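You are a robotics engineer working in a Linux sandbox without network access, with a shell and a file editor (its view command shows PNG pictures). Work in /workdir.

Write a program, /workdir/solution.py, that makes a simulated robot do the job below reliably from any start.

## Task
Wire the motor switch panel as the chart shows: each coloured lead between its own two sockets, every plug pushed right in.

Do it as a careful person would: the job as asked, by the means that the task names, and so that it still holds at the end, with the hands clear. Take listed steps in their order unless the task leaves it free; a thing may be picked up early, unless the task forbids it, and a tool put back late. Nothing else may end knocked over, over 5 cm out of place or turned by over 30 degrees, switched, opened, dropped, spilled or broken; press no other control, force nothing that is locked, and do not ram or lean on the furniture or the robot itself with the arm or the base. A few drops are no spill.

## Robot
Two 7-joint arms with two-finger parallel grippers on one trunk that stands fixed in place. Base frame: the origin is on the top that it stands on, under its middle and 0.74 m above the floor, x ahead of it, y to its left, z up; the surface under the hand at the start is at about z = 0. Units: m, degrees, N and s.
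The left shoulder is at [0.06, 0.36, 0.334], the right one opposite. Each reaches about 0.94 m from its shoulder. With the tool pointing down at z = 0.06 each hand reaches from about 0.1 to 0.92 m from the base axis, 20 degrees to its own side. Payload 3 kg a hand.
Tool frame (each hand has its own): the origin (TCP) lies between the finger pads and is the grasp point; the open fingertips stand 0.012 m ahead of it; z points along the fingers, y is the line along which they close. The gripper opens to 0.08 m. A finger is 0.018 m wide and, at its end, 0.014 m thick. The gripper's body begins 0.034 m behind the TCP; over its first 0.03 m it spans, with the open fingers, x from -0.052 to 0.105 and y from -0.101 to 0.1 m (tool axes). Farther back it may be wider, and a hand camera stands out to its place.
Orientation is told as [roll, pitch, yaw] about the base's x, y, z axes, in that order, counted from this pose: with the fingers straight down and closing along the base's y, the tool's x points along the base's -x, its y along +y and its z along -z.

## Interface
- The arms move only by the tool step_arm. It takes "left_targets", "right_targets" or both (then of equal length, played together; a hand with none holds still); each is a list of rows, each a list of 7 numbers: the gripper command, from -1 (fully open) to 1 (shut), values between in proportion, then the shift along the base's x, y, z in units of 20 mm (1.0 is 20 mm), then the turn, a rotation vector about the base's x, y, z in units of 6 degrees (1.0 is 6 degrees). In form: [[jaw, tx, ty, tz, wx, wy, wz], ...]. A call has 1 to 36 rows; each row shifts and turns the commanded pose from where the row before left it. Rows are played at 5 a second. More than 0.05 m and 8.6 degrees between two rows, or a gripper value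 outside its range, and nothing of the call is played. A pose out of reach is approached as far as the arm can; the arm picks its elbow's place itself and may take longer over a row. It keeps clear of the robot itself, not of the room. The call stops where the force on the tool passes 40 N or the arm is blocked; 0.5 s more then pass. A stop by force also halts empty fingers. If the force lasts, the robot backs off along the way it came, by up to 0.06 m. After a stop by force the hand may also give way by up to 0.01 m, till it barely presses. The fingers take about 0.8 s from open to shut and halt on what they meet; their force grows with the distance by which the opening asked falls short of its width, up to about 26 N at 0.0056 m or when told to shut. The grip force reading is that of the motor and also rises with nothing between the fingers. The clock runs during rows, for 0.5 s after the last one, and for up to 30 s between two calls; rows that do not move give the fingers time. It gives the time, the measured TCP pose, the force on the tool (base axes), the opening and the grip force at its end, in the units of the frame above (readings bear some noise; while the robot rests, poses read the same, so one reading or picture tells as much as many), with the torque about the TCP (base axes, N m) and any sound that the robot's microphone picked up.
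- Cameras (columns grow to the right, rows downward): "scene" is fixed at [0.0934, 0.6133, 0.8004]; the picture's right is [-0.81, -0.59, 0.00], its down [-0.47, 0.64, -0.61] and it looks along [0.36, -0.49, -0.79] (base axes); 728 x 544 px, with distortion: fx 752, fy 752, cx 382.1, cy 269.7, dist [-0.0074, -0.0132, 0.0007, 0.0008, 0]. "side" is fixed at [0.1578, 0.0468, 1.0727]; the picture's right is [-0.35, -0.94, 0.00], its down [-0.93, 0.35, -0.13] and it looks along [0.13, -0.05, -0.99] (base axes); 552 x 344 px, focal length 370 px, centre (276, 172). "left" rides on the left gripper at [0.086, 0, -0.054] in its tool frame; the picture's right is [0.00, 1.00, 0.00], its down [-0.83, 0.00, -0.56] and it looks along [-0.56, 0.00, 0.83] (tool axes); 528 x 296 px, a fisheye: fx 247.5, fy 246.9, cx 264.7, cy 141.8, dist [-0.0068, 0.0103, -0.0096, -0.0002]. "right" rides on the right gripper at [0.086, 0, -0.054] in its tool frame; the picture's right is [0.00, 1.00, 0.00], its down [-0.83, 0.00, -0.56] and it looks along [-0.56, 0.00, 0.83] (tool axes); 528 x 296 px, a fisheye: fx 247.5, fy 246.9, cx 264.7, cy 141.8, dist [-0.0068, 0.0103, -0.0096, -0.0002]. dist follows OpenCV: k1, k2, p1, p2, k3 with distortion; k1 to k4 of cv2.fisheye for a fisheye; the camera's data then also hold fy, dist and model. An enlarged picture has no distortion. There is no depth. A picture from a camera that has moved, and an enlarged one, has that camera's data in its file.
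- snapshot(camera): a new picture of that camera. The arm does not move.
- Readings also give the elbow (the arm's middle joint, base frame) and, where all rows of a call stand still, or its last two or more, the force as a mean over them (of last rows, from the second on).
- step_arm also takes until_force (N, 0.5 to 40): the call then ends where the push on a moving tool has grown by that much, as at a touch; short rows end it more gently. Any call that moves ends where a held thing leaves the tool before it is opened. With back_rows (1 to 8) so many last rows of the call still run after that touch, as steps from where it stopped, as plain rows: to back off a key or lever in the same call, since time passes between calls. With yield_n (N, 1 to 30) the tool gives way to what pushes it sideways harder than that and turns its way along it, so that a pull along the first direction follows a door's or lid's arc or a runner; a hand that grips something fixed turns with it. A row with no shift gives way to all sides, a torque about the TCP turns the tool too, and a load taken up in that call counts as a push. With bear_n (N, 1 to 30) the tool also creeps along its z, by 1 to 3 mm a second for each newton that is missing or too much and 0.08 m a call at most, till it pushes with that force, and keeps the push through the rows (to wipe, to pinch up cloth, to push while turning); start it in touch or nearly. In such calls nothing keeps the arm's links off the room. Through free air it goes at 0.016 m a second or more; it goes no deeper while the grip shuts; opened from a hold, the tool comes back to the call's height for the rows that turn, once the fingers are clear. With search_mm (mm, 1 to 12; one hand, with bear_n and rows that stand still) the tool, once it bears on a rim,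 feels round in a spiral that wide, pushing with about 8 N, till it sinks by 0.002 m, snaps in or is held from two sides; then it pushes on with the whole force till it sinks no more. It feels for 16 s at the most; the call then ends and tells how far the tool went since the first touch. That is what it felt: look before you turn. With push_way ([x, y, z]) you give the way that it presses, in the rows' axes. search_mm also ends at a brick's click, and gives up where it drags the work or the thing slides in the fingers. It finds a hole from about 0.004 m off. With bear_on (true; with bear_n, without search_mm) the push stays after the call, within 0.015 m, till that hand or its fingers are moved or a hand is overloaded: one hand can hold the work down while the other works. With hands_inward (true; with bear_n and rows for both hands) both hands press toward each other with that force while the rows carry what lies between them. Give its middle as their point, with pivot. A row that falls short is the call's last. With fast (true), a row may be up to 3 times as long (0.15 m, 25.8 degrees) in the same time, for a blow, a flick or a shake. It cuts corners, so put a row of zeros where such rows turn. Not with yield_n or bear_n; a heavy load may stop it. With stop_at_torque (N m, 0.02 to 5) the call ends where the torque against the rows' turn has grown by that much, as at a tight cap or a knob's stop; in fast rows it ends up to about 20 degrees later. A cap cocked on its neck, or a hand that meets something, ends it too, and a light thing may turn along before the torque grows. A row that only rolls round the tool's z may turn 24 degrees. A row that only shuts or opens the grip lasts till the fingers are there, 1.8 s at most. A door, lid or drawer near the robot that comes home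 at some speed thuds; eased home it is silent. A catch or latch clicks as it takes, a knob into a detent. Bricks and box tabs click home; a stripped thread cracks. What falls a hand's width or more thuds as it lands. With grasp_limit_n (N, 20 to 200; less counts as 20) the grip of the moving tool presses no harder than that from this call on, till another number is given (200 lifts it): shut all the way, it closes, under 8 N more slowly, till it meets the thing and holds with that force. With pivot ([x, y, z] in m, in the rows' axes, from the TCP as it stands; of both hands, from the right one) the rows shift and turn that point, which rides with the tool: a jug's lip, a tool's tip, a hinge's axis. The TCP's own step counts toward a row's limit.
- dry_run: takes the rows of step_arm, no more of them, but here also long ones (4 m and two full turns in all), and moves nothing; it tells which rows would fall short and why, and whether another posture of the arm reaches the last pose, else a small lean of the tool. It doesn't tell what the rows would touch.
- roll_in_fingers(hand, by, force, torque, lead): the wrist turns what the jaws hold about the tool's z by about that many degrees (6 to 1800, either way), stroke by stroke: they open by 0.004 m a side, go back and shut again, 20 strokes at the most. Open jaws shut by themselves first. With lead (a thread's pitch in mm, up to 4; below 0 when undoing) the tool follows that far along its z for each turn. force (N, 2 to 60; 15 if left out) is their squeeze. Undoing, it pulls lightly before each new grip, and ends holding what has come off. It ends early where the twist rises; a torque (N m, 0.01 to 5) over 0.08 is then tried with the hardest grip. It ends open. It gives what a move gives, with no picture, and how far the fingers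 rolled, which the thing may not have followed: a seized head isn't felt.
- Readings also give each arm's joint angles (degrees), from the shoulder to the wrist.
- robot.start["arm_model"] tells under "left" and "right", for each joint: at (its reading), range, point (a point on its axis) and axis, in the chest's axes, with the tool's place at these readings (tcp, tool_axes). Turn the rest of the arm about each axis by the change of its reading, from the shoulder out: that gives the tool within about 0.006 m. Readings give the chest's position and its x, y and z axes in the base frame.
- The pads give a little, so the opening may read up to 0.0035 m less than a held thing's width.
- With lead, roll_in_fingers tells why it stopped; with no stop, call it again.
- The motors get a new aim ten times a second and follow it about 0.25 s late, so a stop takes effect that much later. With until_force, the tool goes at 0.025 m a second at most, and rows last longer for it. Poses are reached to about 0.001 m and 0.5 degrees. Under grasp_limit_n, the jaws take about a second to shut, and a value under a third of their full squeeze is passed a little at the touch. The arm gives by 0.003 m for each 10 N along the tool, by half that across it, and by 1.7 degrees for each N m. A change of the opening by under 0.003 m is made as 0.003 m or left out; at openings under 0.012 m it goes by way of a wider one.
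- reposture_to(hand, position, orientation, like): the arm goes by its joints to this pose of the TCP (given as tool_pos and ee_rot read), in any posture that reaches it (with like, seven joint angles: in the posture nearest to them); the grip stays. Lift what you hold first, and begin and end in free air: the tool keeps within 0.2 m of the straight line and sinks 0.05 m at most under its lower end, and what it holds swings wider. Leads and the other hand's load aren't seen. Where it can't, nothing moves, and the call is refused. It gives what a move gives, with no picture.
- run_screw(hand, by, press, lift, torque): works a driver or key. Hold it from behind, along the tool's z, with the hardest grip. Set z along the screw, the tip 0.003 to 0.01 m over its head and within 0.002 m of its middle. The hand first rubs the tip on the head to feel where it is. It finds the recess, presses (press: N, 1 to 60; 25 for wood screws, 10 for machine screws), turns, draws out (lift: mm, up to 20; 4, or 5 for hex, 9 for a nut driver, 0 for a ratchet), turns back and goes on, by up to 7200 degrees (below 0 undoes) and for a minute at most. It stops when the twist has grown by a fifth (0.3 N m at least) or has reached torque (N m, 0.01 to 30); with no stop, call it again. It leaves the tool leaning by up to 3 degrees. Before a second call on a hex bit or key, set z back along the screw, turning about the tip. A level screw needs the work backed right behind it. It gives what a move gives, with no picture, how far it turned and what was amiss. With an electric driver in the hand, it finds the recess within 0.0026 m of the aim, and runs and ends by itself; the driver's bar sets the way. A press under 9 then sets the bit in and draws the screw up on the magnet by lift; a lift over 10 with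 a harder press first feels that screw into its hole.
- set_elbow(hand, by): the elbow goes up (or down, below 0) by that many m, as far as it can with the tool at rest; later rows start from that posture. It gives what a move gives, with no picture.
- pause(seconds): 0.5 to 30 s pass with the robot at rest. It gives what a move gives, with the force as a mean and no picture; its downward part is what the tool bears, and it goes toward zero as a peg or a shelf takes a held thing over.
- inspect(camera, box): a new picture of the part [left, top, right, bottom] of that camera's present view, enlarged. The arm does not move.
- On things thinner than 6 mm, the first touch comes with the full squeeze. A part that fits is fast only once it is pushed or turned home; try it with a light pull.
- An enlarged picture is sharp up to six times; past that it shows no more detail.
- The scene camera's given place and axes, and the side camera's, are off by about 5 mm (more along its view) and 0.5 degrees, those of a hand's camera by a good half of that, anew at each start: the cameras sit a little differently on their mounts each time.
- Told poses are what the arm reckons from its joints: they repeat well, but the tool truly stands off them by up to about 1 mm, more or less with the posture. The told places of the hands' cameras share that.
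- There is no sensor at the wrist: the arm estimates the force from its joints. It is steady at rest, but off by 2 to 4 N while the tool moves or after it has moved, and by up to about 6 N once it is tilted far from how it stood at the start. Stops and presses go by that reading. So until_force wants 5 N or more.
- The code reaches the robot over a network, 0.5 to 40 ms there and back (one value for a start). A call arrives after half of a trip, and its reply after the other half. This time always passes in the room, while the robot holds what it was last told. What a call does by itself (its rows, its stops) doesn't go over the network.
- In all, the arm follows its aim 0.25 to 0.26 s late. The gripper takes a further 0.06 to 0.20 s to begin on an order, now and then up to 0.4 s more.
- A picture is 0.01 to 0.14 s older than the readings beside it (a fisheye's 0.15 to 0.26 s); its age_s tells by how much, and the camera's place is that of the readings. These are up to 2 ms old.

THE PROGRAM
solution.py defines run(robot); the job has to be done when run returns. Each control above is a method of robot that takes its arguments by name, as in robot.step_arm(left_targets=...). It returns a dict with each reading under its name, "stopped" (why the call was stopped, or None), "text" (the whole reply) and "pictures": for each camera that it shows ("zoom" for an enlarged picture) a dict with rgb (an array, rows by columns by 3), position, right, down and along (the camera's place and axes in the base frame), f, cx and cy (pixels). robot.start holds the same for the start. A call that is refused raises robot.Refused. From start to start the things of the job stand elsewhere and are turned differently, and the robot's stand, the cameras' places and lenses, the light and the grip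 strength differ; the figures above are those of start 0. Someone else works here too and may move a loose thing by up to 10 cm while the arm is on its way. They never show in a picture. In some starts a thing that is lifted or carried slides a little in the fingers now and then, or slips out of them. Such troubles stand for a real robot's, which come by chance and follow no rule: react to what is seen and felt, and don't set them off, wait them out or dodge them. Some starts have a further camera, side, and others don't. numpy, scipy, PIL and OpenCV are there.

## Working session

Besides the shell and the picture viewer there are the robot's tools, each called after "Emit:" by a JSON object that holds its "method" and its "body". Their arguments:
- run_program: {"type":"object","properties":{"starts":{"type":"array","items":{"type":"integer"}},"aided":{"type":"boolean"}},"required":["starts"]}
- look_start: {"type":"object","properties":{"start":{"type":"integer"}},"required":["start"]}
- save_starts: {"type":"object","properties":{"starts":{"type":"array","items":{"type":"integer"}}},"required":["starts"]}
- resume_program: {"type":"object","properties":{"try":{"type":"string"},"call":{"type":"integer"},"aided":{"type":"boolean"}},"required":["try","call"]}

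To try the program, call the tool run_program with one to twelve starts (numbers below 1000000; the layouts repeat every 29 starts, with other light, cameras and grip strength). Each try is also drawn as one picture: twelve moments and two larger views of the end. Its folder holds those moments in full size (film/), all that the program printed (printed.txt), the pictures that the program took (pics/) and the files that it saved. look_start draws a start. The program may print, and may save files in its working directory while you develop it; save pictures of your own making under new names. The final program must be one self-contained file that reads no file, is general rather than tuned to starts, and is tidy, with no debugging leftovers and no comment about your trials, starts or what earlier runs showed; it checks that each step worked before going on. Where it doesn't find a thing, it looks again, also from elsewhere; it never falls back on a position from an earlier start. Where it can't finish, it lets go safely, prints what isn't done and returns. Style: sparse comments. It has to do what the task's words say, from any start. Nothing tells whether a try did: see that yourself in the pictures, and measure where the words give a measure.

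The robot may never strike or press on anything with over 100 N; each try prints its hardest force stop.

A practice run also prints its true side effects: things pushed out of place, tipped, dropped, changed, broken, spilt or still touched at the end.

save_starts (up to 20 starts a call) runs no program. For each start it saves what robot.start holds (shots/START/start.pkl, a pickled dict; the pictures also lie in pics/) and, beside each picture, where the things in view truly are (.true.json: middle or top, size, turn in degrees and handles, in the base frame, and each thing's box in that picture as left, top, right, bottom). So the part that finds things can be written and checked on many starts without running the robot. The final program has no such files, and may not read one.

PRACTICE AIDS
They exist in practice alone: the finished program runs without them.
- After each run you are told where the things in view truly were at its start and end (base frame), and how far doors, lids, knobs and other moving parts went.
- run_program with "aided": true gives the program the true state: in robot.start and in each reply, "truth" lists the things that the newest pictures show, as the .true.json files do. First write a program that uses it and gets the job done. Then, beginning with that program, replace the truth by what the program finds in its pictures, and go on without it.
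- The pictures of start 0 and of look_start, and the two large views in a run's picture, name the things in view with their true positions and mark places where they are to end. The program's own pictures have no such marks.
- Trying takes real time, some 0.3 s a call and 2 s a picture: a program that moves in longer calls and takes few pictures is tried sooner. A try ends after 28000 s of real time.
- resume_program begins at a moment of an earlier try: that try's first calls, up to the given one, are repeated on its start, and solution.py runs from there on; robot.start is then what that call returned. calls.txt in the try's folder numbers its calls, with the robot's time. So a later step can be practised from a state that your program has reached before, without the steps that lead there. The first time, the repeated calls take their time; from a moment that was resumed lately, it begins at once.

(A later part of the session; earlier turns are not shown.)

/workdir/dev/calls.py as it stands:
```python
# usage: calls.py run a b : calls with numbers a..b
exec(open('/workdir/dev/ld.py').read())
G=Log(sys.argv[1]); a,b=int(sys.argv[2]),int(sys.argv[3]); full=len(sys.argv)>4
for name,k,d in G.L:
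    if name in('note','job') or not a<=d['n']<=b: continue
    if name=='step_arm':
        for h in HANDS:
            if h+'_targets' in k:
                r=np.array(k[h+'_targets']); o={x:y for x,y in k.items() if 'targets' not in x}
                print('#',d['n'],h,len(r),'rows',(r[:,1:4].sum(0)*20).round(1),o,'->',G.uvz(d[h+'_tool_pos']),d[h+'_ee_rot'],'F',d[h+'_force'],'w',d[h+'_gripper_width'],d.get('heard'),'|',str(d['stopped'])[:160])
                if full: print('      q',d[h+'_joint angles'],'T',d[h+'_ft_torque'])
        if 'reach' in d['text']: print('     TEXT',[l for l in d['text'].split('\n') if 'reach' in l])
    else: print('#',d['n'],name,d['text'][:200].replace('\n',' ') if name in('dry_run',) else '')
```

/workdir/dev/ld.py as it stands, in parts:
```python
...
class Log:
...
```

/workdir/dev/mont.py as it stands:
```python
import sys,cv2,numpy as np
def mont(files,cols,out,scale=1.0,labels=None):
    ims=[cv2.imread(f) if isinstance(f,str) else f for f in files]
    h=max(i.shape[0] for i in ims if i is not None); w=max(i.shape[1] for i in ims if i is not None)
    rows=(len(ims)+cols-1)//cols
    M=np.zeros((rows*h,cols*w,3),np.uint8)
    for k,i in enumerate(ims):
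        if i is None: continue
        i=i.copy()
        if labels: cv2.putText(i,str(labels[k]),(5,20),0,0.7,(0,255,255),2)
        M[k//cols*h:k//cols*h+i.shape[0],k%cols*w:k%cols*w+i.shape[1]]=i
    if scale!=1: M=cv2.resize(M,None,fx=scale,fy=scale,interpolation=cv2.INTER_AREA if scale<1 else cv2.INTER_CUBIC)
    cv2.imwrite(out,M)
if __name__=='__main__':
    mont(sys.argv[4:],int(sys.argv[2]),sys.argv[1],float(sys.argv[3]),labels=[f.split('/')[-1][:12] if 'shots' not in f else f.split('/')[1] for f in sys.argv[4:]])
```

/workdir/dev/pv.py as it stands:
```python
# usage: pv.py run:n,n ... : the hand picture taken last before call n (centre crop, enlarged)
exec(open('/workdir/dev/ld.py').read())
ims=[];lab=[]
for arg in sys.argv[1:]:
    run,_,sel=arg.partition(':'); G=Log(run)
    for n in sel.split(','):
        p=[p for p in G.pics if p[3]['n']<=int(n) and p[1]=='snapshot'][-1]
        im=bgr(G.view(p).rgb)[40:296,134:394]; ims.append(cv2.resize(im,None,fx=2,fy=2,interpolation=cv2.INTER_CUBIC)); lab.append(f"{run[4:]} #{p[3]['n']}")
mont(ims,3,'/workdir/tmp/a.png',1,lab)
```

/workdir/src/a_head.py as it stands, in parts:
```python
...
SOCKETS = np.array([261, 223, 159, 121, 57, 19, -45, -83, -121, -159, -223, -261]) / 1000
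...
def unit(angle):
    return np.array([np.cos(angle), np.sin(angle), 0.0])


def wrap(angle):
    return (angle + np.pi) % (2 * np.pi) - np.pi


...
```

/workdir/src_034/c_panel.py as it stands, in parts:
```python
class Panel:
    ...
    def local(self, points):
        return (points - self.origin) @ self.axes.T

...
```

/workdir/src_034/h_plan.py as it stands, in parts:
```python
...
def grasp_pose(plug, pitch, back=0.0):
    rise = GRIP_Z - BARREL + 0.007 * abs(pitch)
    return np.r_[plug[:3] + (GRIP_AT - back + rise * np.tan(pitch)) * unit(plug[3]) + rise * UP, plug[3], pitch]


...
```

View /workdir/tmp/a.png

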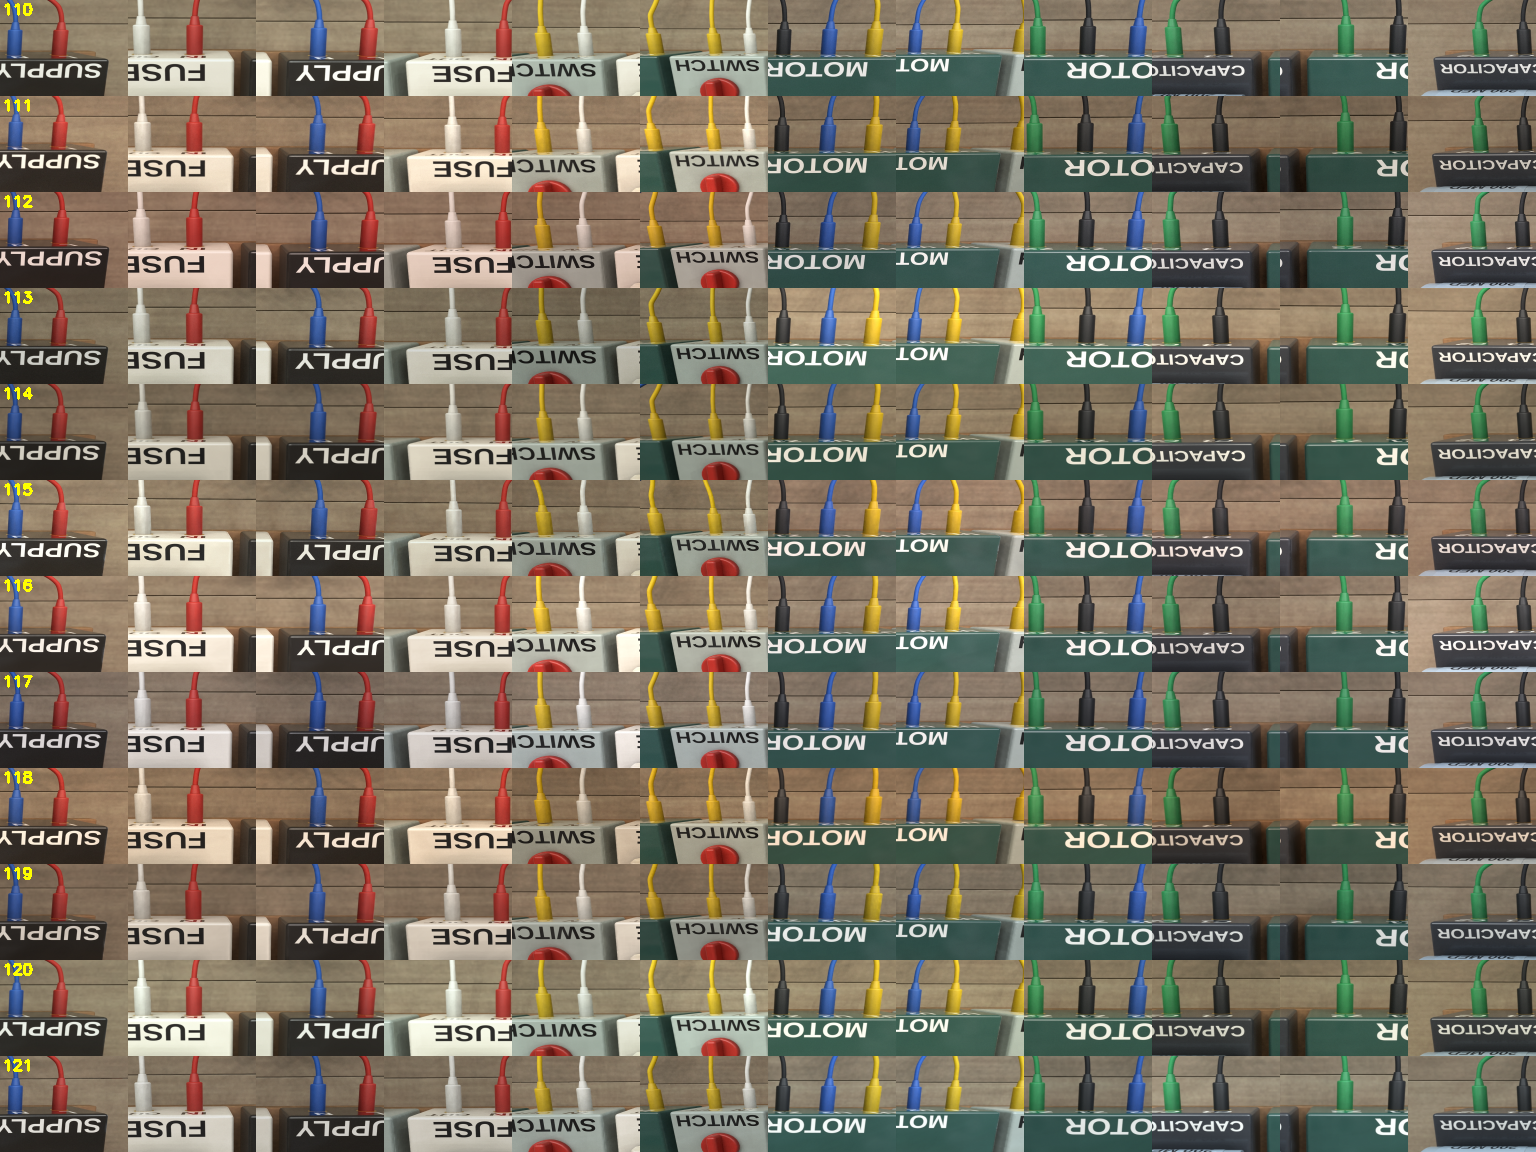

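```bash
cd /workdir; cat > dev/t_depth.py <<'E'
# usage: t_depth.py prefixes : true depth of every plug at the end, and the audit's reading
exec(open('/workdir/dev/ld.py').read())
import os
allv=[]
for d in sorted(sum([glob.glob(f'/workdir/runs/{p}*') for p in sys.argv[1:]],[])):
    if not os.path.exists(d+'/log.pkl'): continue
    G=Log(d.split('/')[-1]); last={}; seat={}
    face=0.38 if G.panel.origin[0]<0.405 else 0.43
    for name,k,dd in G.L:
        if name=='note' and k=='seat': seat[dd['socket']]=dd['depth']
        if isinstance(dd,dict) and dd.get('truth'):
            for t in dd['truth']:
                if t['name'].endswith('plug') and abs(t['centre'][2]-0.05)<0.002 and t['centre'][0]>face-0.02:
                    s=int(np.argmin(abs(SOCKETS-G.panel.local(np.array(t['centre']))[1]))); last[s]=(t['centre'][0]-face+0.026)*1000
    allv+=list(last.values())
    print(d[-11:],' '.join(f"{last.get(s,np.nan):.1f}/{(seat.get(s) or np.nan)*1000:.1f}" for s in range(12)))
print(np.unique(np.round(allv,1),return_counts=True))
E
python3 dev/t_depth.py 026 027 028 033
```

```text
026_start13 16.0/17.8 16.0/17.7 16.0/18.0 nan/17.6 nan/17.4 16.0/17.7 16.0/16.3 16.0/16.5 16.0/16.7 16.0/16.7 16.0/16.9 16.0/17.1
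026_start14 16.0/17.2 16.0/17.3 16.0/17.1 nan/16.8 nan/16.7 16.0/16.8 16.0/17.1 16.0/17.0 16.0/17.1 16.0/16.7 16.0/16.8 16.0/16.5
026_start15 16.0/17.2 16.0/17.1 16.0/16.9 nan/16.5 nan/16.3 16.0/16.6 16.0/16.6 16.0/16.7 16.0/17.1 16.0/16.7 16.0/17.2 16.0/17.0
026_start16 16.0/15.8 16.0/16.0 16.0/16.2 nan/16.0 nan/16.1 16.0/16.5 16.0/16.8 16.0/16.8 16.0/17.0 16.0/17.2 16.0/17.2 16.0/17.2
026_start17 16.0/18.2 16.0/17.8 16.0/17.3 nan/16.7 nan/16.0 16.0/15.9 16.0/16.7 16.0/16.6 16.0/16.1 16.0/16.3 16.0/16.4 16.0/15.9
026_start18 16.0/16.6 16.0/16.7 16.0/16.7 nan/16.4 nan/16.3 16.0/16.8 16.0/16.9 16.0/17.1 16.0/17.2 16.0/17.3 16.0/17.3 16.0/17.5
/026_start2 16.0/15.3 16.0/15.8 16.0/16.3 nan/16.7 nan/17.2 16.0/17.9 16.0/16.6 16.0/16.7 16.0/17.3 16.0/17.2 16.0/17.0 16.0/17.7
026_start20 16.0/16.8 16.0/17.0 16.0/17.3 nan/17.6 nan/17.9 16.0/18.5 16.0/17.7 16.0/17.8 16.0/17.9 16.0/17.9 16.0/18.0 16.0/17.9
026_start24 16.0/16.4 16.0/16.2 16.0/15.9 nan/15.6 nan/15.2 16.0/15.4 16.0/16.8 16.0/16.8 16.0/16.8 16.0/16.6 16.0/16.2 16.0/16.1
026_start25 16.0/16.1 16.0/16.5 16.0/17.2 nan/17.3 nan/17.9 16.0/18.8 16.0/17.1 16.0/17.2 16.0/17.3 16.0/17.4 16.0/17.4 16.0/17.7
027_start21 16.0/17.2 16.0/17.2 16.0/16.8 nan/16.3 nan/15.9 16.0/16.1 16.0/16.7 16.0/16.6 16.0/16.5 16.0/16.4 16.0/16.2 16.0/15.8
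027_start22 16.0/17.9 16.0/17.5 16.0/17.3 nan/16.8 nan/16.3 16.0/16.4 16.0/17.4 16.0/17.3 16.0/17.3 16.0/16.8 16.0/16.7 16.0/16.1
027_start23 16.0/17.0 16.0/16.7 16.0/16.3 nan/15.8 nan/15.4 16.0/15.3 16.0/16.9 16.0/16.8 16.0/16.4 16.0/16.6 16.0/16.0 16.0/16.1
027_start30 16.0/15.6 16.0/15.8 16.0/16.1 nan/16.1 nan/16.3 16.0/16.9 16.0/16.5 16.0/16.4 16.0/16.6 16.0/16.6 16.0/16.3 16.0/16.2
027_start33 16.0/17.9 16.0/18.0 16.0/18.0 nan/17.8 nan/17.8 16.0/17.9 16.0/17.8 16.0/18.0 16.0/18.0 16.0/18.1 16.0/18.1 16.0/18.1
027_start37 16.0/18.3 16.0/18.1 16.0/17.4 nan/16.7 nan/16.3 16.0/16.3 16.0/17.7 16.0/17.3 16.0/16.6 16.0/16.4 16.0/15.4 16.0/15.2
027_start45 16.0/17.1 16.0/17.1 16.0/16.8 nan/16.3 nan/16.1 16.0/16.3 16.0/17.3 16.0/17.1 16.0/17.4 16.0/16.8 16.0/16.8 16.0/16.3
027_start48 16.0/17.5 16.0/17.4 16.0/17.3 nan/17.2 nan/17.0 16.0/17.2 16.0/17.8 16.0/17.7 16.0/17.9 16.0/17.4 16.0/17.6 16.0/17.2
027_start55 16.0/16.0 16.0/16.1 16.0/16.0 nan/15.6 nan/15.7 16.0/16.2 16.0/15.8 16.0/15.9 16.0/15.9 16.0/16.2 16.0/16.2 16.0/16.2
027_start56 16.0/16.9 16.0/16.9 16.0/16.7 nan/16.5 nan/16.1 16.0/16.4 16.0/16.6 16.0/16.6 16.0/16.2 16.0/16.6 16.0/16.8 16.0/16.4
027_start57 16.0/16.3 16.0/16.3 16.0/16.3 nan/16.1 nan/16.1 16.0/16.4 16.0/16.5 16.0/16.6 16.0/16.2 16.0/16.5 16.0/16.0 16.0/16.2
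027_start60 16.0/16.3 16.0/16.4 16.0/16.5 nan/16.2 nan/16.2 16.0/16.5 16.0/16.5 16.0/16.3 16.0/16.6 16.0/16.0 16.0/16.1 16.0/15.8
/028_start2 16.0/15.7 16.0/16.2 16.0/16.7 nan/17.0 nan/17.6 16.0/18.2 16.0/16.3 16.0/16.3 16.0/17.1 16.0/17.1 16.0/17.7 nan/nan
028_start20 16.0/16.4 16.0/16.7 16.0/17.1 nan/17.2 nan/17.6 16.0/18.2 16.0/17.5 16.0/17.5 16.0/17.5 16.0/17.6 16.0/17.5 16.0/17.7
028_start21 16.0/17.2 16.0/17.1 16.0/16.8 nan/16.4 nan/16.0 16.0/16.2 16.0/17.3 16.0/16.9 16.0/16.5 16.0/16.7 16.0/16.0 16.0/16.2
028_start33 16.0/17.6 16.0/17.6 16.0/17.8 nan/17.5 nan/17.7 16.0/18.0 16.0/17.5 16.0/17.6 16.0/17.7 16.0/17.9 16.0/17.8 16.0/17.8
028_start37 16.0/17.7 16.0/17.5 16.0/16.9 nan/16.3 nan/15.9 16.0/16.0 16.0/17.8 16.0/17.3 16.0/16.7 16.0/16.3 16.0/15.5 16.0/15.1
028_start55 16.0/15.8 16.0/16.2 16.0/16.0 nan/15.4 nan/15.5 16.0/16.2 16.0/16.2 16.0/16.1 16.0/15.7 16.0/15.9 16.0/15.3 16.0/15.5
033_start50 16.0/15.9 16.0/16.2 16.0/16.6 nan/16.7 nan/16.8 16.0/17.7 16.0/16.6 16.0/16.8 16.0/17.2 16.0/17.4 16.0/17.7 16.0/17.7
033_start53 16.0/17.3 16.0/17.0 16.0/16.8 nan/16.4 nan/16.0 16.0/16.3 16.0/16.4 16.0/16.3 16.0/16.7 16.0/16.3 16.0/15.8 16.0/16.1
033_start54 16.0/15.9 16.0/16.3 16.0/16.8 nan/17.2 nan/17.8 16.0/18.5 16.0/17.0 16.0/17.3 16.0/17.4 16.0/17.2 16.0/17.7 16.0/17.6
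033_start59 16.0/15.3 16.0/15.6 16.0/15.8 nan/16.0 nan/16.1 16.0/16.7 16.0/15.7 16.0/16.0 16.0/16.5 16.0/16.3 16.0/16.9 16.0/16.9
033_start61 16.0/15.4 16.0/15.5 16.0/15.9 nan/15.8 nan/16.0 16.0/16.5 16.0/16.3 16.0/16.3 16.0/16.5 16.0/16.3 16.0/16.6 16.0/16.6
033_start66 16.0/16.4 16.0/16.7 16.0/16.7 nan/16.5 nan/16.4 16.0/16.8 16.0/16.9 16.0/16.6 16.0/16.7 16.0/16.9 16.0/16.5 16.0/16.8
033_start70 16.0/17.1 16.0/17.1 16.0/17.2 nan/16.8 nan/16.7 16.0/17.2 16.0/17.9 16.0/17.9 16.0/18.3 16.0/18.0 16.0/18.3 16.0/18.0
033_start84 16.0/15.5 16.0/15.7 16.0/15.6 nan/15.4 nan/15.1 16.0/15.5 16.0/15.7 16.0/15.7 16.0/15.8 16.0/15.9 16.0/16.0 16.0/16.1
033_start85 16.0/14.7 16.0/15.2 16.0/15.7 nan/15.9 nan/16.4 16.0/17.2 16.0/15.3 16.0/15.8 16.0/15.9 16.0/16.2 16.0/16.6 16.0/16.8
033_start89 16.0/17.8 16.0/17.7 16.0/17.7 nan/17.3 nan/17.2 16.0/17.5 16.0/16.2 16.0/16.2 16.0/16.4 16.0/16.1 16.0/16.4 16.0/16.3
(array([16.]), array([379]))
```

```bash
cd /workdir; python3 - <<'E'
exec(open('/workdir/dev/ld.py').read())
G=Log('033_start50')
t=[d['truth'] for n,k,d in G.L if isinstance(d,dict) and d.get('truth')][-1]
print(t[:4])
E
cat > dev/t_endfit.py <<'E'
# usage: t_endfit.py prefixes : depths from the last audit's zooms as saved in pics/ (works without log.pkl)
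exec(open('/workdir/dev/ld.py').read())
import json
def pic(f):
    j=json.load(open(f[:-4]+'.json')); return j,cv2.imread(f)[...,::-1]
print(json.load(open(sorted(glob.glob('/workdir/runs/035_start118/pics/*_zoom.json'))[-1])))
E
python3 dev/t_endfit.py; ls runs/035_start118/pics | grep zoom.png | tail -12 | tr '\n' ' '; sed -n 108,142p runs/035_start118/calls.txt
```

```text
[{'name': 'yellow link lead', 'centre': [0.34, -0.054, 0.035], 'corners': [[0.301, -0.035, 0.022], [0.301, -0.07, 0.021], [0.396, -0.086, 0.05], [0.396, -0.022, 0.05]], 'top_z': 0.05}, {'name': 'yellow plug', 'centre': [0.42, -0.022, 0.05], 'size': [0.012, 0.012, 0.052], 'yaw': -90.0, 'tilt': 91, 'foot_top_z': [0.042, 0.058]}, {'name': 'yellow plug', 'centre': [0.42, -0.086, 0.05], 'size': [0.012, 0.012, 0.052], 'yaw': -90.0, 'tilt': 90, 'foot_top_z': [0.043, 0.057]}, {'name': 'green link lead', 'centre': [0.353, -0.249, 0.036], 'corners': [[0.316, -0.242, 0.018], [0.314, -0.251, 0.026], [0.396, -0.302, 0.05], [0.396, -0.2, 0.05]], 'top_z': 0.05}]
{'position': [0.4021, -0.308, 0.2839], 'right': [0.0057, 1.0, 0.0015], 'down': [0.9847, -0.0059, 0.1743], 'along': [0.1743, 0.0004, -0.9847], 'f': 1105.2, 'cx': 748.4, 'cy': 372.4, 'age_s': 0.211}
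369_zoom.png 370_zoom.png 371_zoom.png 372_zoom.png 373_zoom.png 374_zoom.png 375_zoom.png 376_zoom.png 377_zoom.png 378_zoom.png 379_zoom.png 380_zoom.png 108 177.1 s step_arm
109 180.4 s step_arm
110 180.4 s snapshot
111 180.5 s snapshot
112 183.1 s dry_run
113 185.6 s step_arm
114 185.6 s snapshot
115 186.2 s dry_run
116 187.7 s step_arm
117 190.2 s step_arm
118 191.3 s step_arm
119 194.1 s step_arm
120 194.1 s inspect
121 195.2 s step_arm
122 195.2 s inspect
123 196.8 s step_arm
124 197.6 s step_arm
125 199.1 s step_arm
126 200.6 s step_arm
127 201.6 s step_arm
128 202.9 s step_arm
129 203.8 s step_arm
130 206.8 s step_arm
131 206.8 s snapshot
132 206.8 s snapshot
133 210.9 s dry_run
134 215.5 s step_arm
135 215.5 s snapshot
136 216.2 s dry_run
137 217.1 s step_arm
138 219.8 s step_arm
139 221.0 s step_arm
140 224.3 s step_arm
141 228.9 s step_arm
142 233.0 s step_arm
```

```bash
cd /workdir; cat > solution.py <<'E'
def run(robot):
    s = robot.start
    print({k: v for k, v in s.items() if k in ("left_tool_pos", "right_tool_pos", "left_force", "right_force", "heard", "stopped", "left_gripper_width", "right_gripper_width", "left_ee_rot", "right_ee_rot")})
    print(s.get("text", "")[:500])
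    r = robot.snapshot(camera="scene")
    print([(t["centre"], t.get("tilt")) for t in r.get("truth", []) if t["name"] == "yellow plug"])
E
```

```text
(no output)
```

Emit:
{"method": "resume_program", "body": {"try": "runs/035_start118", "call": 126, "aided": true}}

```text
start 118: the program ran to its end; ended at 201 s after 1 calls; force stops 0; side effects: rail yellow a is still touched; picture: runs/036_start118/film.png
truly, at the start (base frame, m): yellow link lead middle [0.229, 0.11, 0.003]; yellow plug middle [0.31, 0.14, 0.006], turned -85.0 degrees; yellow plug middle [0.314, 0.094, 0.006], turned -85.0 degrees; green link lead middle [0.288, 0.048, 0.003]; green plug middle [0.373, 0.061, 0.006], turned -96.0 degrees; green plug middle [0.367, 0.015, 0.006], turned -96.0 degrees; blue link lead middle [0.242, -0.149, 0.003]; blue plug middle [0.331, -0.03, 0.006], turned -83.0 degrees; blue plug middle [0.358, -0.243, 0.006], turned -83.0 degrees; red link lead middle [0.245, -0.327, 0.003]; red plug middle [0.329, -0.31, 0.006], turned -94.0 degrees; red plug middle [0.325, -0.356, 0.006], turned -94.0 degrees; black link lead middle [0.219, -0.408, 0.003]; black plug middle [0.304, -0.393, 0.006], turned -95.0 degrees; black plug middle [0.3, -0.438, 0.006], turned -95.0 degrees; white link lead middle [0.392, 0.273, 0.003]
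truly, at the end (base frame, m): yellow link lead middle [0.341, -0.156, 0.031]; yellow plug middle [0.419, -0.122, 0.05], turned -90.0 degrees; yellow plug middle [0.42, -0.186, 0.05], turned -90.0 degrees; green link lead middle [0.352, -0.57, 0.004]; green plug middle [0.444, -0.553, 0.007], turned -93.0 degrees; green plug middle [0.419, -0.621, 0.006], turned -103.0 degrees; blue link lead middle [0.341, -0.071, 0.029]; blue plug middle [0.42, 0.082, 0.05], turned -90.0 degrees; blue plug middle [0.42, -0.224, 0.05], turned -90.0 degrees; red link lead middle [0.245, -0.327, 0.003]; red plug middle [0.329, -0.31, 0.006], turned -94.0 degrees; red plug middle [0.325, -0.356, 0.006], turned -94.0 degrees; black link lead middle [0.219, -0.408, 0.003]; black plug middle [0.304, -0.393, 0.006], turned -95.0 degrees; black plug middle [0.3, -0.438, 0.006], turned -95.0 degrees; white link lead middle [0.392, 0.273, 0.003]
{'stopped': None, 'left_tool_pos': [0.4049, -0.1219, 0.0566], 'left_ee_rot': [0.0, -23.4, 0.2], 'left_force': [-9.3, 2.7, 0.6], 'left_gripper_width': 0.0103, 'right_tool_pos': [0.3204, -0.6393, 0.3354], 'right_ee_rot': [0.3, 0.0, 0.0], 'right_force': [-0.7, -0.1, -1.0], 'right_gripper_width': 0.0205, 'heard': 'snap'}
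time_s: 200.6
left_tool_pos: [0.4049, -0.1219, 0.0566]
left_ee_rot: [0.0, -23.4, 0.2]
left_force: [-9.3, 2.7, 0.6]
left_ft_torque: [0.24, -0.22, 0.26]
left_gripper_width: 0.0103
left_gripper_force: 36.1
left_joint angles: [37.1, 33.9, 18.1, 118.9, -67.5, 30.5, 111.6]
left_elbow: [0.2371, 0.1939, 0.5529]
right_tool_pos: [0.3204, -0.6393, 0.3354]
right_ee_rot: [0.3, 0.0, 0.0]
right_force: [-0.7, -0.1, -1.0]
right_ft_torque: [-0.09, -0.08, 0.17]
right_gripper_width: 0.0205
right_gripper_force: 0.2

[([0.419, -0.122, 0.05], 89), ([0.42, -0.186, 0.05], 91)]
```

Emit:
{"method": "resume_program", "body": {"try": "runs/035_start118", "call": 127, "aided": true}}

```text
start 118: the program ran to its end; ended at 202 s after 1 calls; force stops 0; side effects: rail yellow a is still touched; picture: runs/037_start118/film.png
truly, at the start (base frame, m): yellow link lead middle [0.229, 0.11, 0.003]; yellow plug middle [0.31, 0.14, 0.006], turned -85.0 degrees; yellow plug middle [0.314, 0.094, 0.006], turned -85.0 degrees; green link lead middle [0.288, 0.048, 0.003]; green plug middle [0.373, 0.061, 0.006], turned -96.0 degrees; green plug middle [0.367, 0.015, 0.006], turned -96.0 degrees; blue link lead middle [0.242, -0.149, 0.003]; blue plug middle [0.331, -0.03, 0.006], turned -83.0 degrees; blue plug middle [0.358, -0.243, 0.006], turned -83.0 degrees; red link lead middle [0.245, -0.327, 0.003]; red plug middle [0.329, -0.31, 0.006], turned -94.0 degrees; red plug middle [0.325, -0.356, 0.006], turned -94.0 degrees; black link lead middle [0.219, -0.408, 0.003]; black plug middle [0.304, -0.393, 0.006], turned -95.0 degrees; black plug middle [0.3, -0.438, 0.006], turned -95.0 degrees; white link lead middle [0.392, 0.273, 0.003]
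truly, at the end (base frame, m): yellow link lead middle [0.341, -0.156, 0.031]; yellow plug middle [0.419, -0.122, 0.05], turned -90.0 degrees; yellow plug middle [0.42, -0.186, 0.05], turned -90.0 degrees; green link lead middle [0.352, -0.57, 0.004]; green plug middle [0.444, -0.553, 0.007], turned -93.0 degrees; green plug middle [0.419, -0.621, 0.006], turned -103.0 degrees; blue link lead middle [0.341, -0.071, 0.029]; blue plug middle [0.42, 0.082, 0.05], turned -90.0 degrees; blue plug middle [0.42, -0.224, 0.05], turned -90.0 degrees; red link lead middle [0.245, -0.327, 0.003]; red plug middle [0.329, -0.31, 0.006], turned -94.0 degrees; red plug middle [0.325, -0.356, 0.006], turned -94.0 degrees; black link lead middle [0.219, -0.408, 0.003]; black plug middle [0.304, -0.393, 0.006], turned -95.0 degrees; black plug middle [0.3, -0.438, 0.006], turned -95.0 degrees; white link lead middle [0.392, 0.273, 0.003]
{'stopped': None, 'left_tool_pos': [0.405, -0.1218, 0.0566], 'left_ee_rot': [-0.1, -23.5, 0.1], 'left_force': [4.0, -2.3, -3.7], 'left_gripper_width': 0.0103, 'right_tool_pos': [0.3204, -0.6393, 0.3354], 'right_ee_rot': [0.3, 0.0, 0.0], 'right_force': [-0.5, 0.1, -0.9], 'right_gripper_width': 0.0205}
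time_s: 201.6
left_tool_pos: [0.405, -0.1218, 0.0566]
left_ee_rot: [-0.1, -23.5, 0.1]
left_force: [4.0, -2.3, -3.7]
left_ft_torque: [0.22, -0.16, 0.09]
left_gripper_width: 0.0103
left_gripper_force: 36.1
left_joint angles: [37.2, 33.8, 18.0, 119.0, -67.8, 30.4, 111.8]
left_elbow: [0.2371, 0.1939, 0.5529]
right_tool_pos: [0.3204, -0.6393, 0.3354]
right_ee_rot: [0.3, 0.0, 0.0]
right_force: [-0.5, 0.1, -0.9]
right_ft_torque: [-0.09, -0.07, 0.17]
right_gripper_width: 0.0205
right_gripper_force: 0.2

[([0.419, -0.122, 0.05], 90), ([0.42, -0.186, 0.05], 91)]
```

Emit:
{"method": "resume_program", "body": {"try": "runs/035_start118", "call": 129, "aided": true}}

```text
start 118: the program ran to its end; ended at 204 s after 1 calls; force stops 0; side effects: none; picture: runs/038_start118/film.png
truly, at the start (base frame, m): yellow link lead middle [0.229, 0.11, 0.003]; yellow plug middle [0.31, 0.14, 0.006], turned -85.0 degrees; yellow plug middle [0.314, 0.094, 0.006], turned -85.0 degrees; green link lead middle [0.288, 0.048, 0.003]; green plug middle [0.373, 0.061, 0.006], turned -96.0 degrees; green plug middle [0.367, 0.015, 0.006], turned -96.0 degrees; blue link lead middle [0.242, -0.149, 0.003]; blue plug middle [0.331, -0.03, 0.006], turned -83.0 degrees; blue plug middle [0.358, -0.243, 0.006], turned -83.0 degrees; red link lead middle [0.245, -0.327, 0.003]; red plug middle [0.329, -0.31, 0.006], turned -94.0 degrees; red plug middle [0.325, -0.356, 0.006], turned -94.0 degrees; black link lead middle [0.219, -0.408, 0.003]; black plug middle [0.304, -0.393, 0.006], turned -95.0 degrees; black plug middle [0.3, -0.438, 0.006], turned -95.0 degrees; white link lead middle [0.392, 0.273, 0.003]
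truly, at the end (base frame, m): yellow link lead middle [0.341, -0.156, 0.031]; yellow plug middle [0.419, -0.122, 0.05], turned -90.0 degrees; yellow plug middle [0.42, -0.186, 0.05], turned -90.0 degrees; green link lead middle [0.352, -0.57, 0.004]; green plug middle [0.444, -0.553, 0.007], turned -93.0 degrees; green plug middle [0.419, -0.621, 0.006], turned -103.0 degrees; blue link lead middle [0.341, -0.071, 0.029]; blue plug middle [0.42, 0.082, 0.05], turned -90.0 degrees; blue plug middle [0.42, -0.224, 0.05], turned -90.0 degrees; red link lead middle [0.245, -0.327, 0.003]; red plug middle [0.329, -0.31, 0.006], turned -94.0 degrees; red plug middle [0.325, -0.356, 0.006], turned -94.0 degrees; black link lead middle [0.219, -0.408, 0.003]; black plug middle [0.304, -0.393, 0.006], turned -95.0 degrees; black plug middle [0.3, -0.438, 0.006], turned -95.0 degrees; white link lead middle [0.392, 0.273, 0.003]
{'stopped': None, 'left_tool_pos': [0.4026, -0.1215, 0.0924], 'left_ee_rot': [0.0, -23.6, 0.1], 'left_force': [0.2, -1.6, -1.3], 'left_gripper_width': 0.0201, 'right_tool_pos': [0.3203, -0.6393, 0.3354], 'right_ee_rot': [0.3, 0.0, 0.0], 'right_force': [-0.5, 0.2, -1.2], 'right_gripper_width': 0.0205}
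time_s: 203.8
left_tool_pos: [0.4026, -0.1215, 0.0924]
left_ee_rot: [0.0, -23.6, 0.1]
left_force: [0.2, -1.6, -1.3]
left_ft_torque: [0.21, -0.33, -0.07]
left_gripper_width: 0.0201
left_gripper_force: 0.0
left_joint angles: [35.7, 28.8, 20.3, 121.3, -63.0, 31.9, 107.6]
left_elbow: [0.2221, 0.2079, 0.5739]
right_tool_pos: [0.3203, -0.6393, 0.3354]
right_ee_rot: [0.3, 0.0, 0.0]
right_force: [-0.5, 0.2, -1.2]
right_ft_torque: [-0.1, -0.06, 0.15]
right_gripper_width: 0.0205
right_gripper_force: 0.2
r
[([0.419, -0.122, 0.05], 90), ([0.42, -0.186, 0.05], 91)]
```

```bash
cd /workdir; cp solution.py dev/probe.py; cp tmp/final_034.py solution.py
```

```text
(no output)
```

```bash
cd /workdir; cat > dev/t_endforce.py <<'E'
# usage: t_endforce.py prefixes : force and depth at the end of the pushes that snapped
exec(open('/workdir/dev/ld.py').read())
import os
R=[]
for d in sorted(sum([glob.glob(f'/workdir/runs/{p}*') for p in sys.argv[1:]],[])):
    if not os.path.exists(d+'/log.pkl'): continue
    G=Log(d.split('/')[-1])
    for name,k,dd in G.L:
        if name=='step_arm': st=dd
        if name=='note' and k=='plan': hand=dd['hand']; col=dd['colour']; pitch=dd['grasp'][4]
        if name=='note' and k=='push' and dd['snapped']:
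            R.append((-st[hand+'_force'][0],dd['depth']*1000,pitch,bool(st['stopped']),d[-11:],st['n'],col))
R.sort()
F=np.array([r[0] for r in R]); D=np.array([r[1] for r in R])
print(len(R),np.percentile(F,[0,1,5,25,50,75,95,99,100]),np.percentile(D,[0,1,5,25,50,75,95,99,100]))
for r in R[:25]+R[-8:]: print([round(float(x),2) if isinstance(x,float) else x for x in r])
E
python3 dev/t_endforce.py 026 027 028 033
```

```text
489 [-2.3  10.99 14.74 19.1  22.3  25.2  28.9  31.75 35.3 ] [13.   13.9  14.76 16.49 17.42 18.2  19.91 21.72 28.94]
[-2.3, 13.29, 0.0, True, '033_start84', 181, 'white']
[0.5, 17.97, -0.25, True, '027_start60', 259, 'black']
[2.3, 16.87, -0.25, True, '027_start22', 262, 'green']
[9.7, 21.16, -0.25, False, '026_start15', 269, 'green']
[10.9, 20.44, 0.0, False, '027_start21', 205, 'white']
[11.0, 21.88, -0.13, False, '026_start17', 177, 'white']
[11.2, 23.4, -0.25, False, '027_start33', 133, 'yellow']
[11.7, 19.84, -0.25, False, '033_start59', 257, 'black']
[11.9, 20.79, -0.25, False, '033_start85', 321, 'green']
[12.1, 20.66, -0.25, False, '033_start85', 254, 'black']
[12.4, 20.54, -0.25, False, '027_start37', 125, 'yellow']
[12.9, 19.44, 0.0, False, '026_start17', 76, 'blue']
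[13.8, 19.53, 0.0, False, '027_start21', 223, 'white']
[14.0, 18.5, -0.13, False, '026_start13', 155, 'white']
[14.1, 17.73, -0.25, False, '/028_start2', 1446, 'green']
[14.1, 17.89, 0.0, False, '026_start13', 76, 'blue']
[14.2, 18.35, -0.25, False, '026_start16', 287, 'green']
[14.2, 18.5, -0.25, False, '026_start13', 196, 'red']
[14.2, 18.66, -0.25, False, '026_start17', 217, 'red']
[14.3, 18.89, 0.0, False, '026_start24', 138, 'white']
[14.4, 18.67, -0.25, False, '/028_start2', 486, 'green']
[14.5, 18.06, -0.25, False, '028_start21', 80, 'blue']
[14.5, 18.45, -0.25, False, '033_start61', 257, 'black']
[14.6, 18.85, -0.32, False, '033_start89', 185, 'white']
[14.7, 18.37, -0.25, False, '033_start50', 280, 'green']
[31.4, 16.4, 0.0, False, '/026_start2', 76, 'blue']
[31.6, 16.32, -0.25, False, '/026_start2', 318, 'green']
[31.7, 14.75, -0.25, False, '027_start57', 197, 'red']
[32.1, 15.92, -0.25, False, '033_start66', 167, 'white']
[32.2, 16.17, 0.0, False, '/026_start2', 215, 'red']
[32.7, 14.96, -0.25, False, '033_start89', 229, 'red']
[34.9, 14.04, -0.13, False, '/028_start2', 228, 'red']
[35.3, 15.63, -0.25, False, '033_start50', 169, 'white']
```

```bash
cd /workdir; python3 dev/calls.py 033_start53 133 142 | cut -c1-250; python3 dev/calls.py 033_start54 150 158 | cut -c1-250;  python3 dev/pv.py 033_start53:135,147 033_start54:152,164; sed -n 1,30p dev/stops.py
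```

```text
# 133 dry_run every row is in reach
# 134 left 19 rows [-39.3 532.4  35. ] {} -> [-107.9  781.8  335.1] [0.1, 0.2, 0.1] F [-1.2, -0.1, 0.5] w 0.0204 None | None
# 134 right 19 rows [  48.   641.5 -195. ] {} -> [-21.4 392.  104.5] [-0.3, 0.0, -10.7] F [-0.5, -0.6, -1.1] w 0.0204 None | None
# 135 snapshot 
# 136 dry_run every row is in reach
# 137 right 2 rows [  9.1  -4.6 -43.8] {} -> [-12.2 387.   61.6] [-0.2, 0.0, -10.7] F [0.5, -0.8, -0.5] w 0.0434 None | None
# 138 right 11 rows [ -0.2  -0.1 -48.4] {'until_force': 10} -> [-12.  387.2  12.5] [-0.1, 0.0, -10.7] F [-1.2, -1.8, 1.3] w 0.0432 None | None
# 139 right 1 rows [0. 0. 0.] {} -> [-11.8 387.2  12.5] [-0.1, 0.0, -10.7] F [0.0, 0.0, -2.3] w 0.0343 None | stopped in row 1 (right hand): the force on the tool passed its limit at 40 N (the readings are from after the stop); the commanded pose is 
# 140 right 1 rows [0. 0. 0.] {} -> [-11.8 387.2  12.5] [-0.1, 0.0, -10.7] F [0.1, 0.1, -2.2] w 0.0202 None | None
# 141 right 2 rows [ 0.  0. 35.] {} -> [-12.1 388.   47.6] [-0.1, 0.0, -10.7] F [0.4, -1.6, -0.2] w 0.0202 None | None
# 142 left 22 rows [ 109.2 -422.4  -35. ] {} -> [  0.2 360.  300. ] [0.2, 24.1, 0.1] F [-2.0, -1.9, -0.2] w 0.0204 None | None
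# 142 right 22 rows [  12.4 -747.2  252.5] {} -> [  -0.8 -360.8  299.9] [0.2, 24.0, -0.1] F [2.0, -2.2, 2.0] w 0.0202 None | None
# 150 dry_run every row is in reach
# 151 left 19 rows [-39.6 530.9  35. ] {} -> [-110.1  779.   334.2] [0.0, 0.2, 0.2] F [-3.1, 0.3, -0.4] w 0.0202 None | None
# 151 right 19 rows [  69.2  644.9 -195. ] {} -> [ -2.6 395.2 104.8] [-0.1, -0.2, -14.1] F [-1.1, -1.3, 0.4] w 0.0202 None | None
# 152 snapshot 
# 153 dry_run every row is in reach
# 154 right 5 rows [  2.3  -6.5 -40.9] {} -> [ -0.2 388.8  64.1] [-0.2, -24.1, -9.9] F [0.0, -2.7, 1.4] w 0.0283 None | None
# 155 right 11 rows [ -0.1  -0.2 -48. ] {'until_force': 10} -> [ -0.3 389.1  16. ] [-0.2, -24.0, -9.9] F [-1.1, -1.0, -0.1] w 0.0283 None | None
# 156 right 1 rows [0. 0. 0.] {} -> [ -1.6 391.3  20.6] [0.1, -24.1, -9.9] F [-2.6, -0.4, 8.1] w 0.0025 None | None
# 157 right 1 rows [0. 0. 0.] {} -> [ -1.7 391.3  20.8] [0.1, -24.1, -9.9] F [-0.3, -1.3, 0.3] w 0.0196 None | None
# 158 right 2 rows [ 0.  0. 35.] {} -> [ -0.  388.3  50.7] [0.1, -24.1, -9.9] F [0.4, -1.7, -0.8] w 0.0196 None | None
exec(open('/workdir/dev/ld.py').read())
for r in sys.argv[1:]:
    G=Log(r)
    for n,k,d in G.L:
        if n=='step_arm' and d['stopped'] and 'limit' in d['stopped']: print(r,d['n'],d['stopped'][:100])
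```

View /workdir/tmp/a.png

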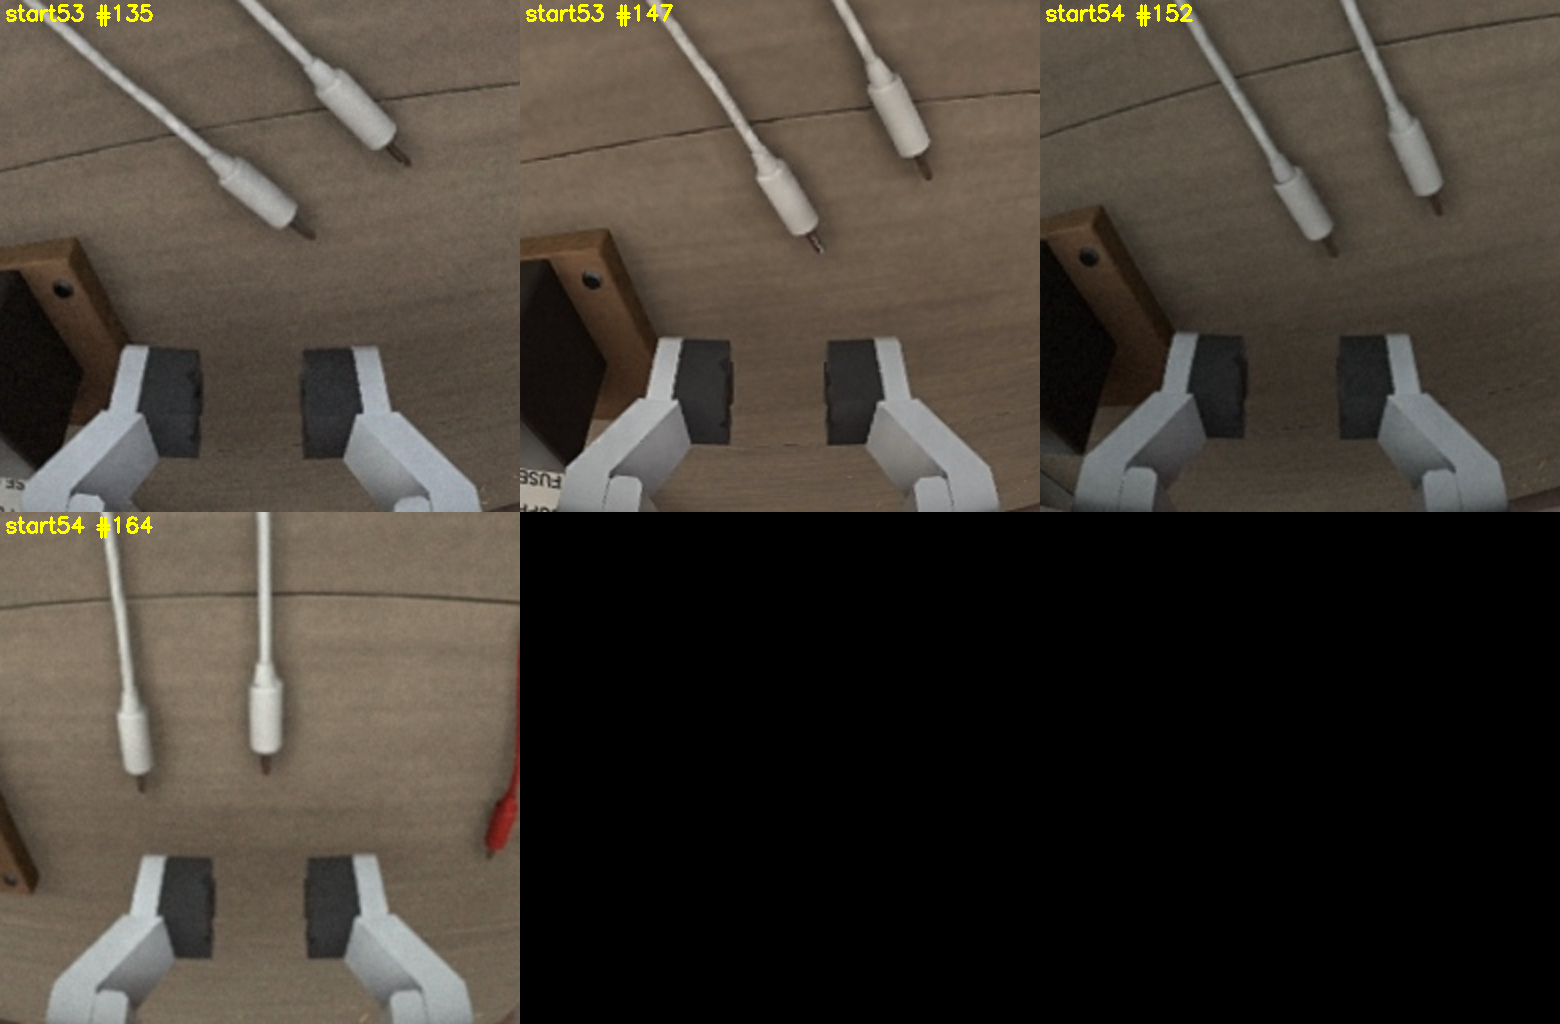

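```bash
cd /workdir; cat > dev/t_skew.py <<'E'
# usage: t_skew.py prefixes : outcome of picks by skew, pitch, back, run_in
exec(open('/workdir/dev/ld.py').read())
import os
R=[]
for d in sorted(sum([glob.glob(f'/workdir/runs/{p}*') for p in sys.argv[1:]],[])):
    if not os.path.exists(d+'/log.pkl'): continue
    G=Log(d.split('/')[-1]); cur=None
    for name,k,dd in G.L:
        if name=='note' and k=='plan':
            g,p=dd['grasp'],dd['plug']; g0=grasp_pose(p,g[4])
            cur=dict(run=d[-11:],col=dd['colour'],kind=dd['kind'],skew=np.degrees(wrap(p[3]-g[3])),pitch=g[4],back=float((g0-g)[:3]@unit(p[3]))*1000,run_in=dd['run_in']*1000,res='',n=0,d=np.nan,hand=dd['hand'],park=dd['park'],closed=False,z=np.nan); R.append(cur)
        elif name=='step_arm' and cur is not None:
            rows=k.get(cur['hand']+'_targets')
            if rows is not None and not cur['closed'] and rows[0][0]>0.99:
                cur['closed']=True; cur['n']=dd['n']; cur['z']=prev[cur['hand']+'_tool_pos'][2]*1000; cur['w']=dd[cur['hand']+'_gripper_width']
                if dd['stopped']: cur['res']+='SPIKE '
            prev=dd
        elif name=='note' and k=='trouble' and cur is not None: cur['res']+=dd['text'][:40]+'|'; cur['n']=cur['n'] or prev['n']
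        elif name=='note' and k=='fit' and np.isnan(cur['d']):
            p,ax=dd['frame']; cur['d']=float((dd['plug'][:3]-p-ax@dd['held'][0])@G.panel.inward*1000)
R=[r for r in R if r['closed'] or r['res']]
print(len(R))
for lo,hi in ((0,3),(3,14),(14,20),(20,26),(26,32),(32,38),(38,60)):
    S=[r for r in R if lo<=abs(r['skew'])<hi and r['kind']=='plug']
    if S: print(lo,hi,len(S),'spike',sum('SPIKE' in r['res'] for r in S),'met',sum('met' in r['res'] for r in S),'pads',sum('pads' in r['res'] for r in S),'d',np.nanpercentile([r['d'] for r in S],[0,10,50,90,100]))
for r in R:
    if r['res'] or r['back']>4 or abs(r['d'])>7 or r['run_in']: print(r['run'],r['n'],r['col'],r['kind'],'park' if r['park'] else '',f"skew {r['skew']:.0f} pitch {r['pitch']} back {r['back']:.0f} run_in {r['run_in']:.0f} z {r['z']:.1f} d {r['d']:.1f}",r.get('w'),r['res'])
E
python3 dev/t_skew.py 025 026 027 028 033 2>&1 | grep -v "^/028_start2 [0-9][0-9][0-9][0-9]\|^/028_start2 [4-9][0-9][0-9]"
```

```text
702
0 3 379 spike 0 met 7 pads 0 d [-3.33 -0.83  0.17  1.17  6.17]
3 14 72 spike 0 met 3 pads 0 d [-5.33 -1.08  1.17  3.42 14.34]
14 20 91 spike 0 met 3 pads 0 d [-11.17  -0.5    1.     3.23   5.17]
20 26 63 spike 0 met 0 pads 1 d [-0.17  1.    2.    3.7   5.5 ]
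26 32 11 spike 0 met 1 pads 1 d [-8.    1.45  3.25  4.03  5.83]
32 38 5 spike 0 met 0 pads 1 d [2.5  2.57 4.33 6.57 6.83]
38 60 5 spike 1 met 0 pads 1 d [5.5  5.65 7.08 8.63 8.83]
026_start14 110 yellow plug  skew 34 pitch -0.13 back 0 run_in -24 z 14.8 d 4.3 0.01 
026_start15 51 blue plug  skew 0 pitch 0.0 back 0 run_in 0 z nan d nan None the fingers met something beside the blu|
026_start16 146 white plug  skew 0 pitch 0.0 back 0 run_in -24 z nan d nan None the fingers met something beside the whi|
026_start16 157 white plug  skew 0 pitch -0.13 back 0 run_in 35 z 14.9 d 3.5 0.0109 
/026_start2 249 black plug  skew 0 pitch 0.2 back 0 run_in -12 z 15.3 d 0.2 0.0104 
026_start24 19 yellow plug park skew 0 pitch 0.0 back 0 run_in 20 z 14.8 d nan 0.0105 
026_start24 130 white plug  skew 46 pitch 0.0 back 0 run_in 0 z 13.1 d 8.2 0.0103 
026_start24 272 green plug  skew -40 pitch -0.25 back 3 run_in 0 z 14.6 d 8.8 0.0101 
026_start25 130 yellow plug  skew 11 pitch -0.25 back 0 run_in 0 z 16.0 d 7.5 0.0101 
026_start25 153 white plug park skew 23 pitch -0.42 back 9 run_in 0 z 15.3 d nan 0.0098 
027_start21 130 white plug  skew 34 pitch -0.13 back 0 run_in 0 z 13.3 d 6.8 0.0108 the white lead is not between the pads|
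027_start21 154 white plug  skew 6 pitch -0.32 back 3 run_in 0 z 16.2 d -1.8 0.0102 the white plug did not go home|
027_start21 197 white plug  skew 0 pitch 0.0 back 0 run_in -24 z 14.7 d -1.5 0.0103 
027_start37 17 yellow plug park skew 0 pitch 0.0 back 0 run_in 0 z nan d nan None the fingers met something beside the yel|
027_start37 225 black plug  skew -17 pitch -0.25 back 0 run_in -24 z 15.9 d -11.2 0.0101 
027_start37 523 black plug  skew 0 pitch -0.25 back 0 run_in 0 z nan d nan None the fingers met something beside the bla|
027_start37 535 black plug  skew 0 pitch -0.25 back 0 run_in 20 z 15.6 d -0.7 0.0101 
027_start45 152 white plug  skew 0 pitch 0.0 back 0 run_in 35 z 13.9 d 4.5 0.0107 
027_start55 54 green plug park skew 0 pitch 0.2 back 0 run_in 35 z 14.7 d nan 0.0107 
027_start55 132 yellow plug  skew 17 pitch 0.0 back 0 run_in -36 z 14.5 d 3.5 0.0103 
027_start56 114 yellow plug  skew 34 pitch -0.13 back 0 run_in -24 z 15.0 d 6.2 0.0103 
027_start60 225 black plug  skew 0 pitch 0.2 back 0 run_in -12 z 15.9 d 1.0 0.0107 
/028_start2 242 black plug  skew 0 pitch 0.2 back 0 run_in -12 z 16.2 d -0.0 0.0104 
/028_start2 357 green plug park skew 11 pitch -0.3 back 9 run_in 0 z nan d nan None the fingers met something beside the gre|
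/028_start2 368 green plug park skew 23 pitch -0.25 back 0 run_in 20 z 16.4 d nan 0.0101 
028_start33 235 black plug  skew -17 pitch -0.32 back 3 run_in 0 z 15.9 d -0.3 0.0099 the black plug did not go home|
028_start37 224 black plug  skew -11 pitch -0.25 back 0 run_in -24 z 16.1 d -5.3 0.0101 
028_start55 35 green plug park skew 0 pitch 0.2 back 0 run_in 35 z 16.4 d nan 0.0105 
033_start53 139 white plug  skew 46 pitch 0.0 back 0 run_in 0 z 12.5 d nan 0.0343 SPIKE the white lead is not between the pads|
033_start54 35 yellow plug park skew 0 pitch 0.0 back 0 run_in 20 z 13.9 d nan 0.0106 
033_start54 156 white plug park skew 23 pitch -0.42 back 9 run_in 0 z 16.0 d nan 0.0025 the white lead is not between the pads|
033_start54 207 white plug  skew 6 pitch -0.32 back 3 run_in 0 z 15.5 d 14.3 0.0103 
033_start66 223 black plug  skew 0 pitch -0.25 back 0 run_in 35 z nan d nan None the fingers met something beside the bla|
033_start66 234 black plug  skew -29 pitch -0.25 back 0 run_in -36 z 15.6 d -8.0 0.0103 the black lead is not between the pads|
033_start66 269 black plug  skew 29 pitch -0.13 back 0 run_in 0 z nan d nan None the fingers met something beside the bla|
033_start84 38 green plug park skew 0 pitch 0.2 back 0 run_in 35 z 15.3 d nan 0.0105 
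033_start84 138 yellow plug  skew 0 pitch -0.13 back 0 run_in 0 z nan d nan None the fingers met something beside the yel|
033_start84 149 yellow plug  skew 23 pitch 0.0 back 0 run_in -36 z 14.1 d 1.3 0.0102 
033_start85 161 white plug  skew 17 pitch -0.13 back 0 run_in 0 z nan d nan None the fingers met something beside the whi|
033_start85 192 red plug  skew 0 pitch 0.0 back 0 run_in 0 z 13.0 d nan 0.0105 a motion was stopped: out of reach|
```

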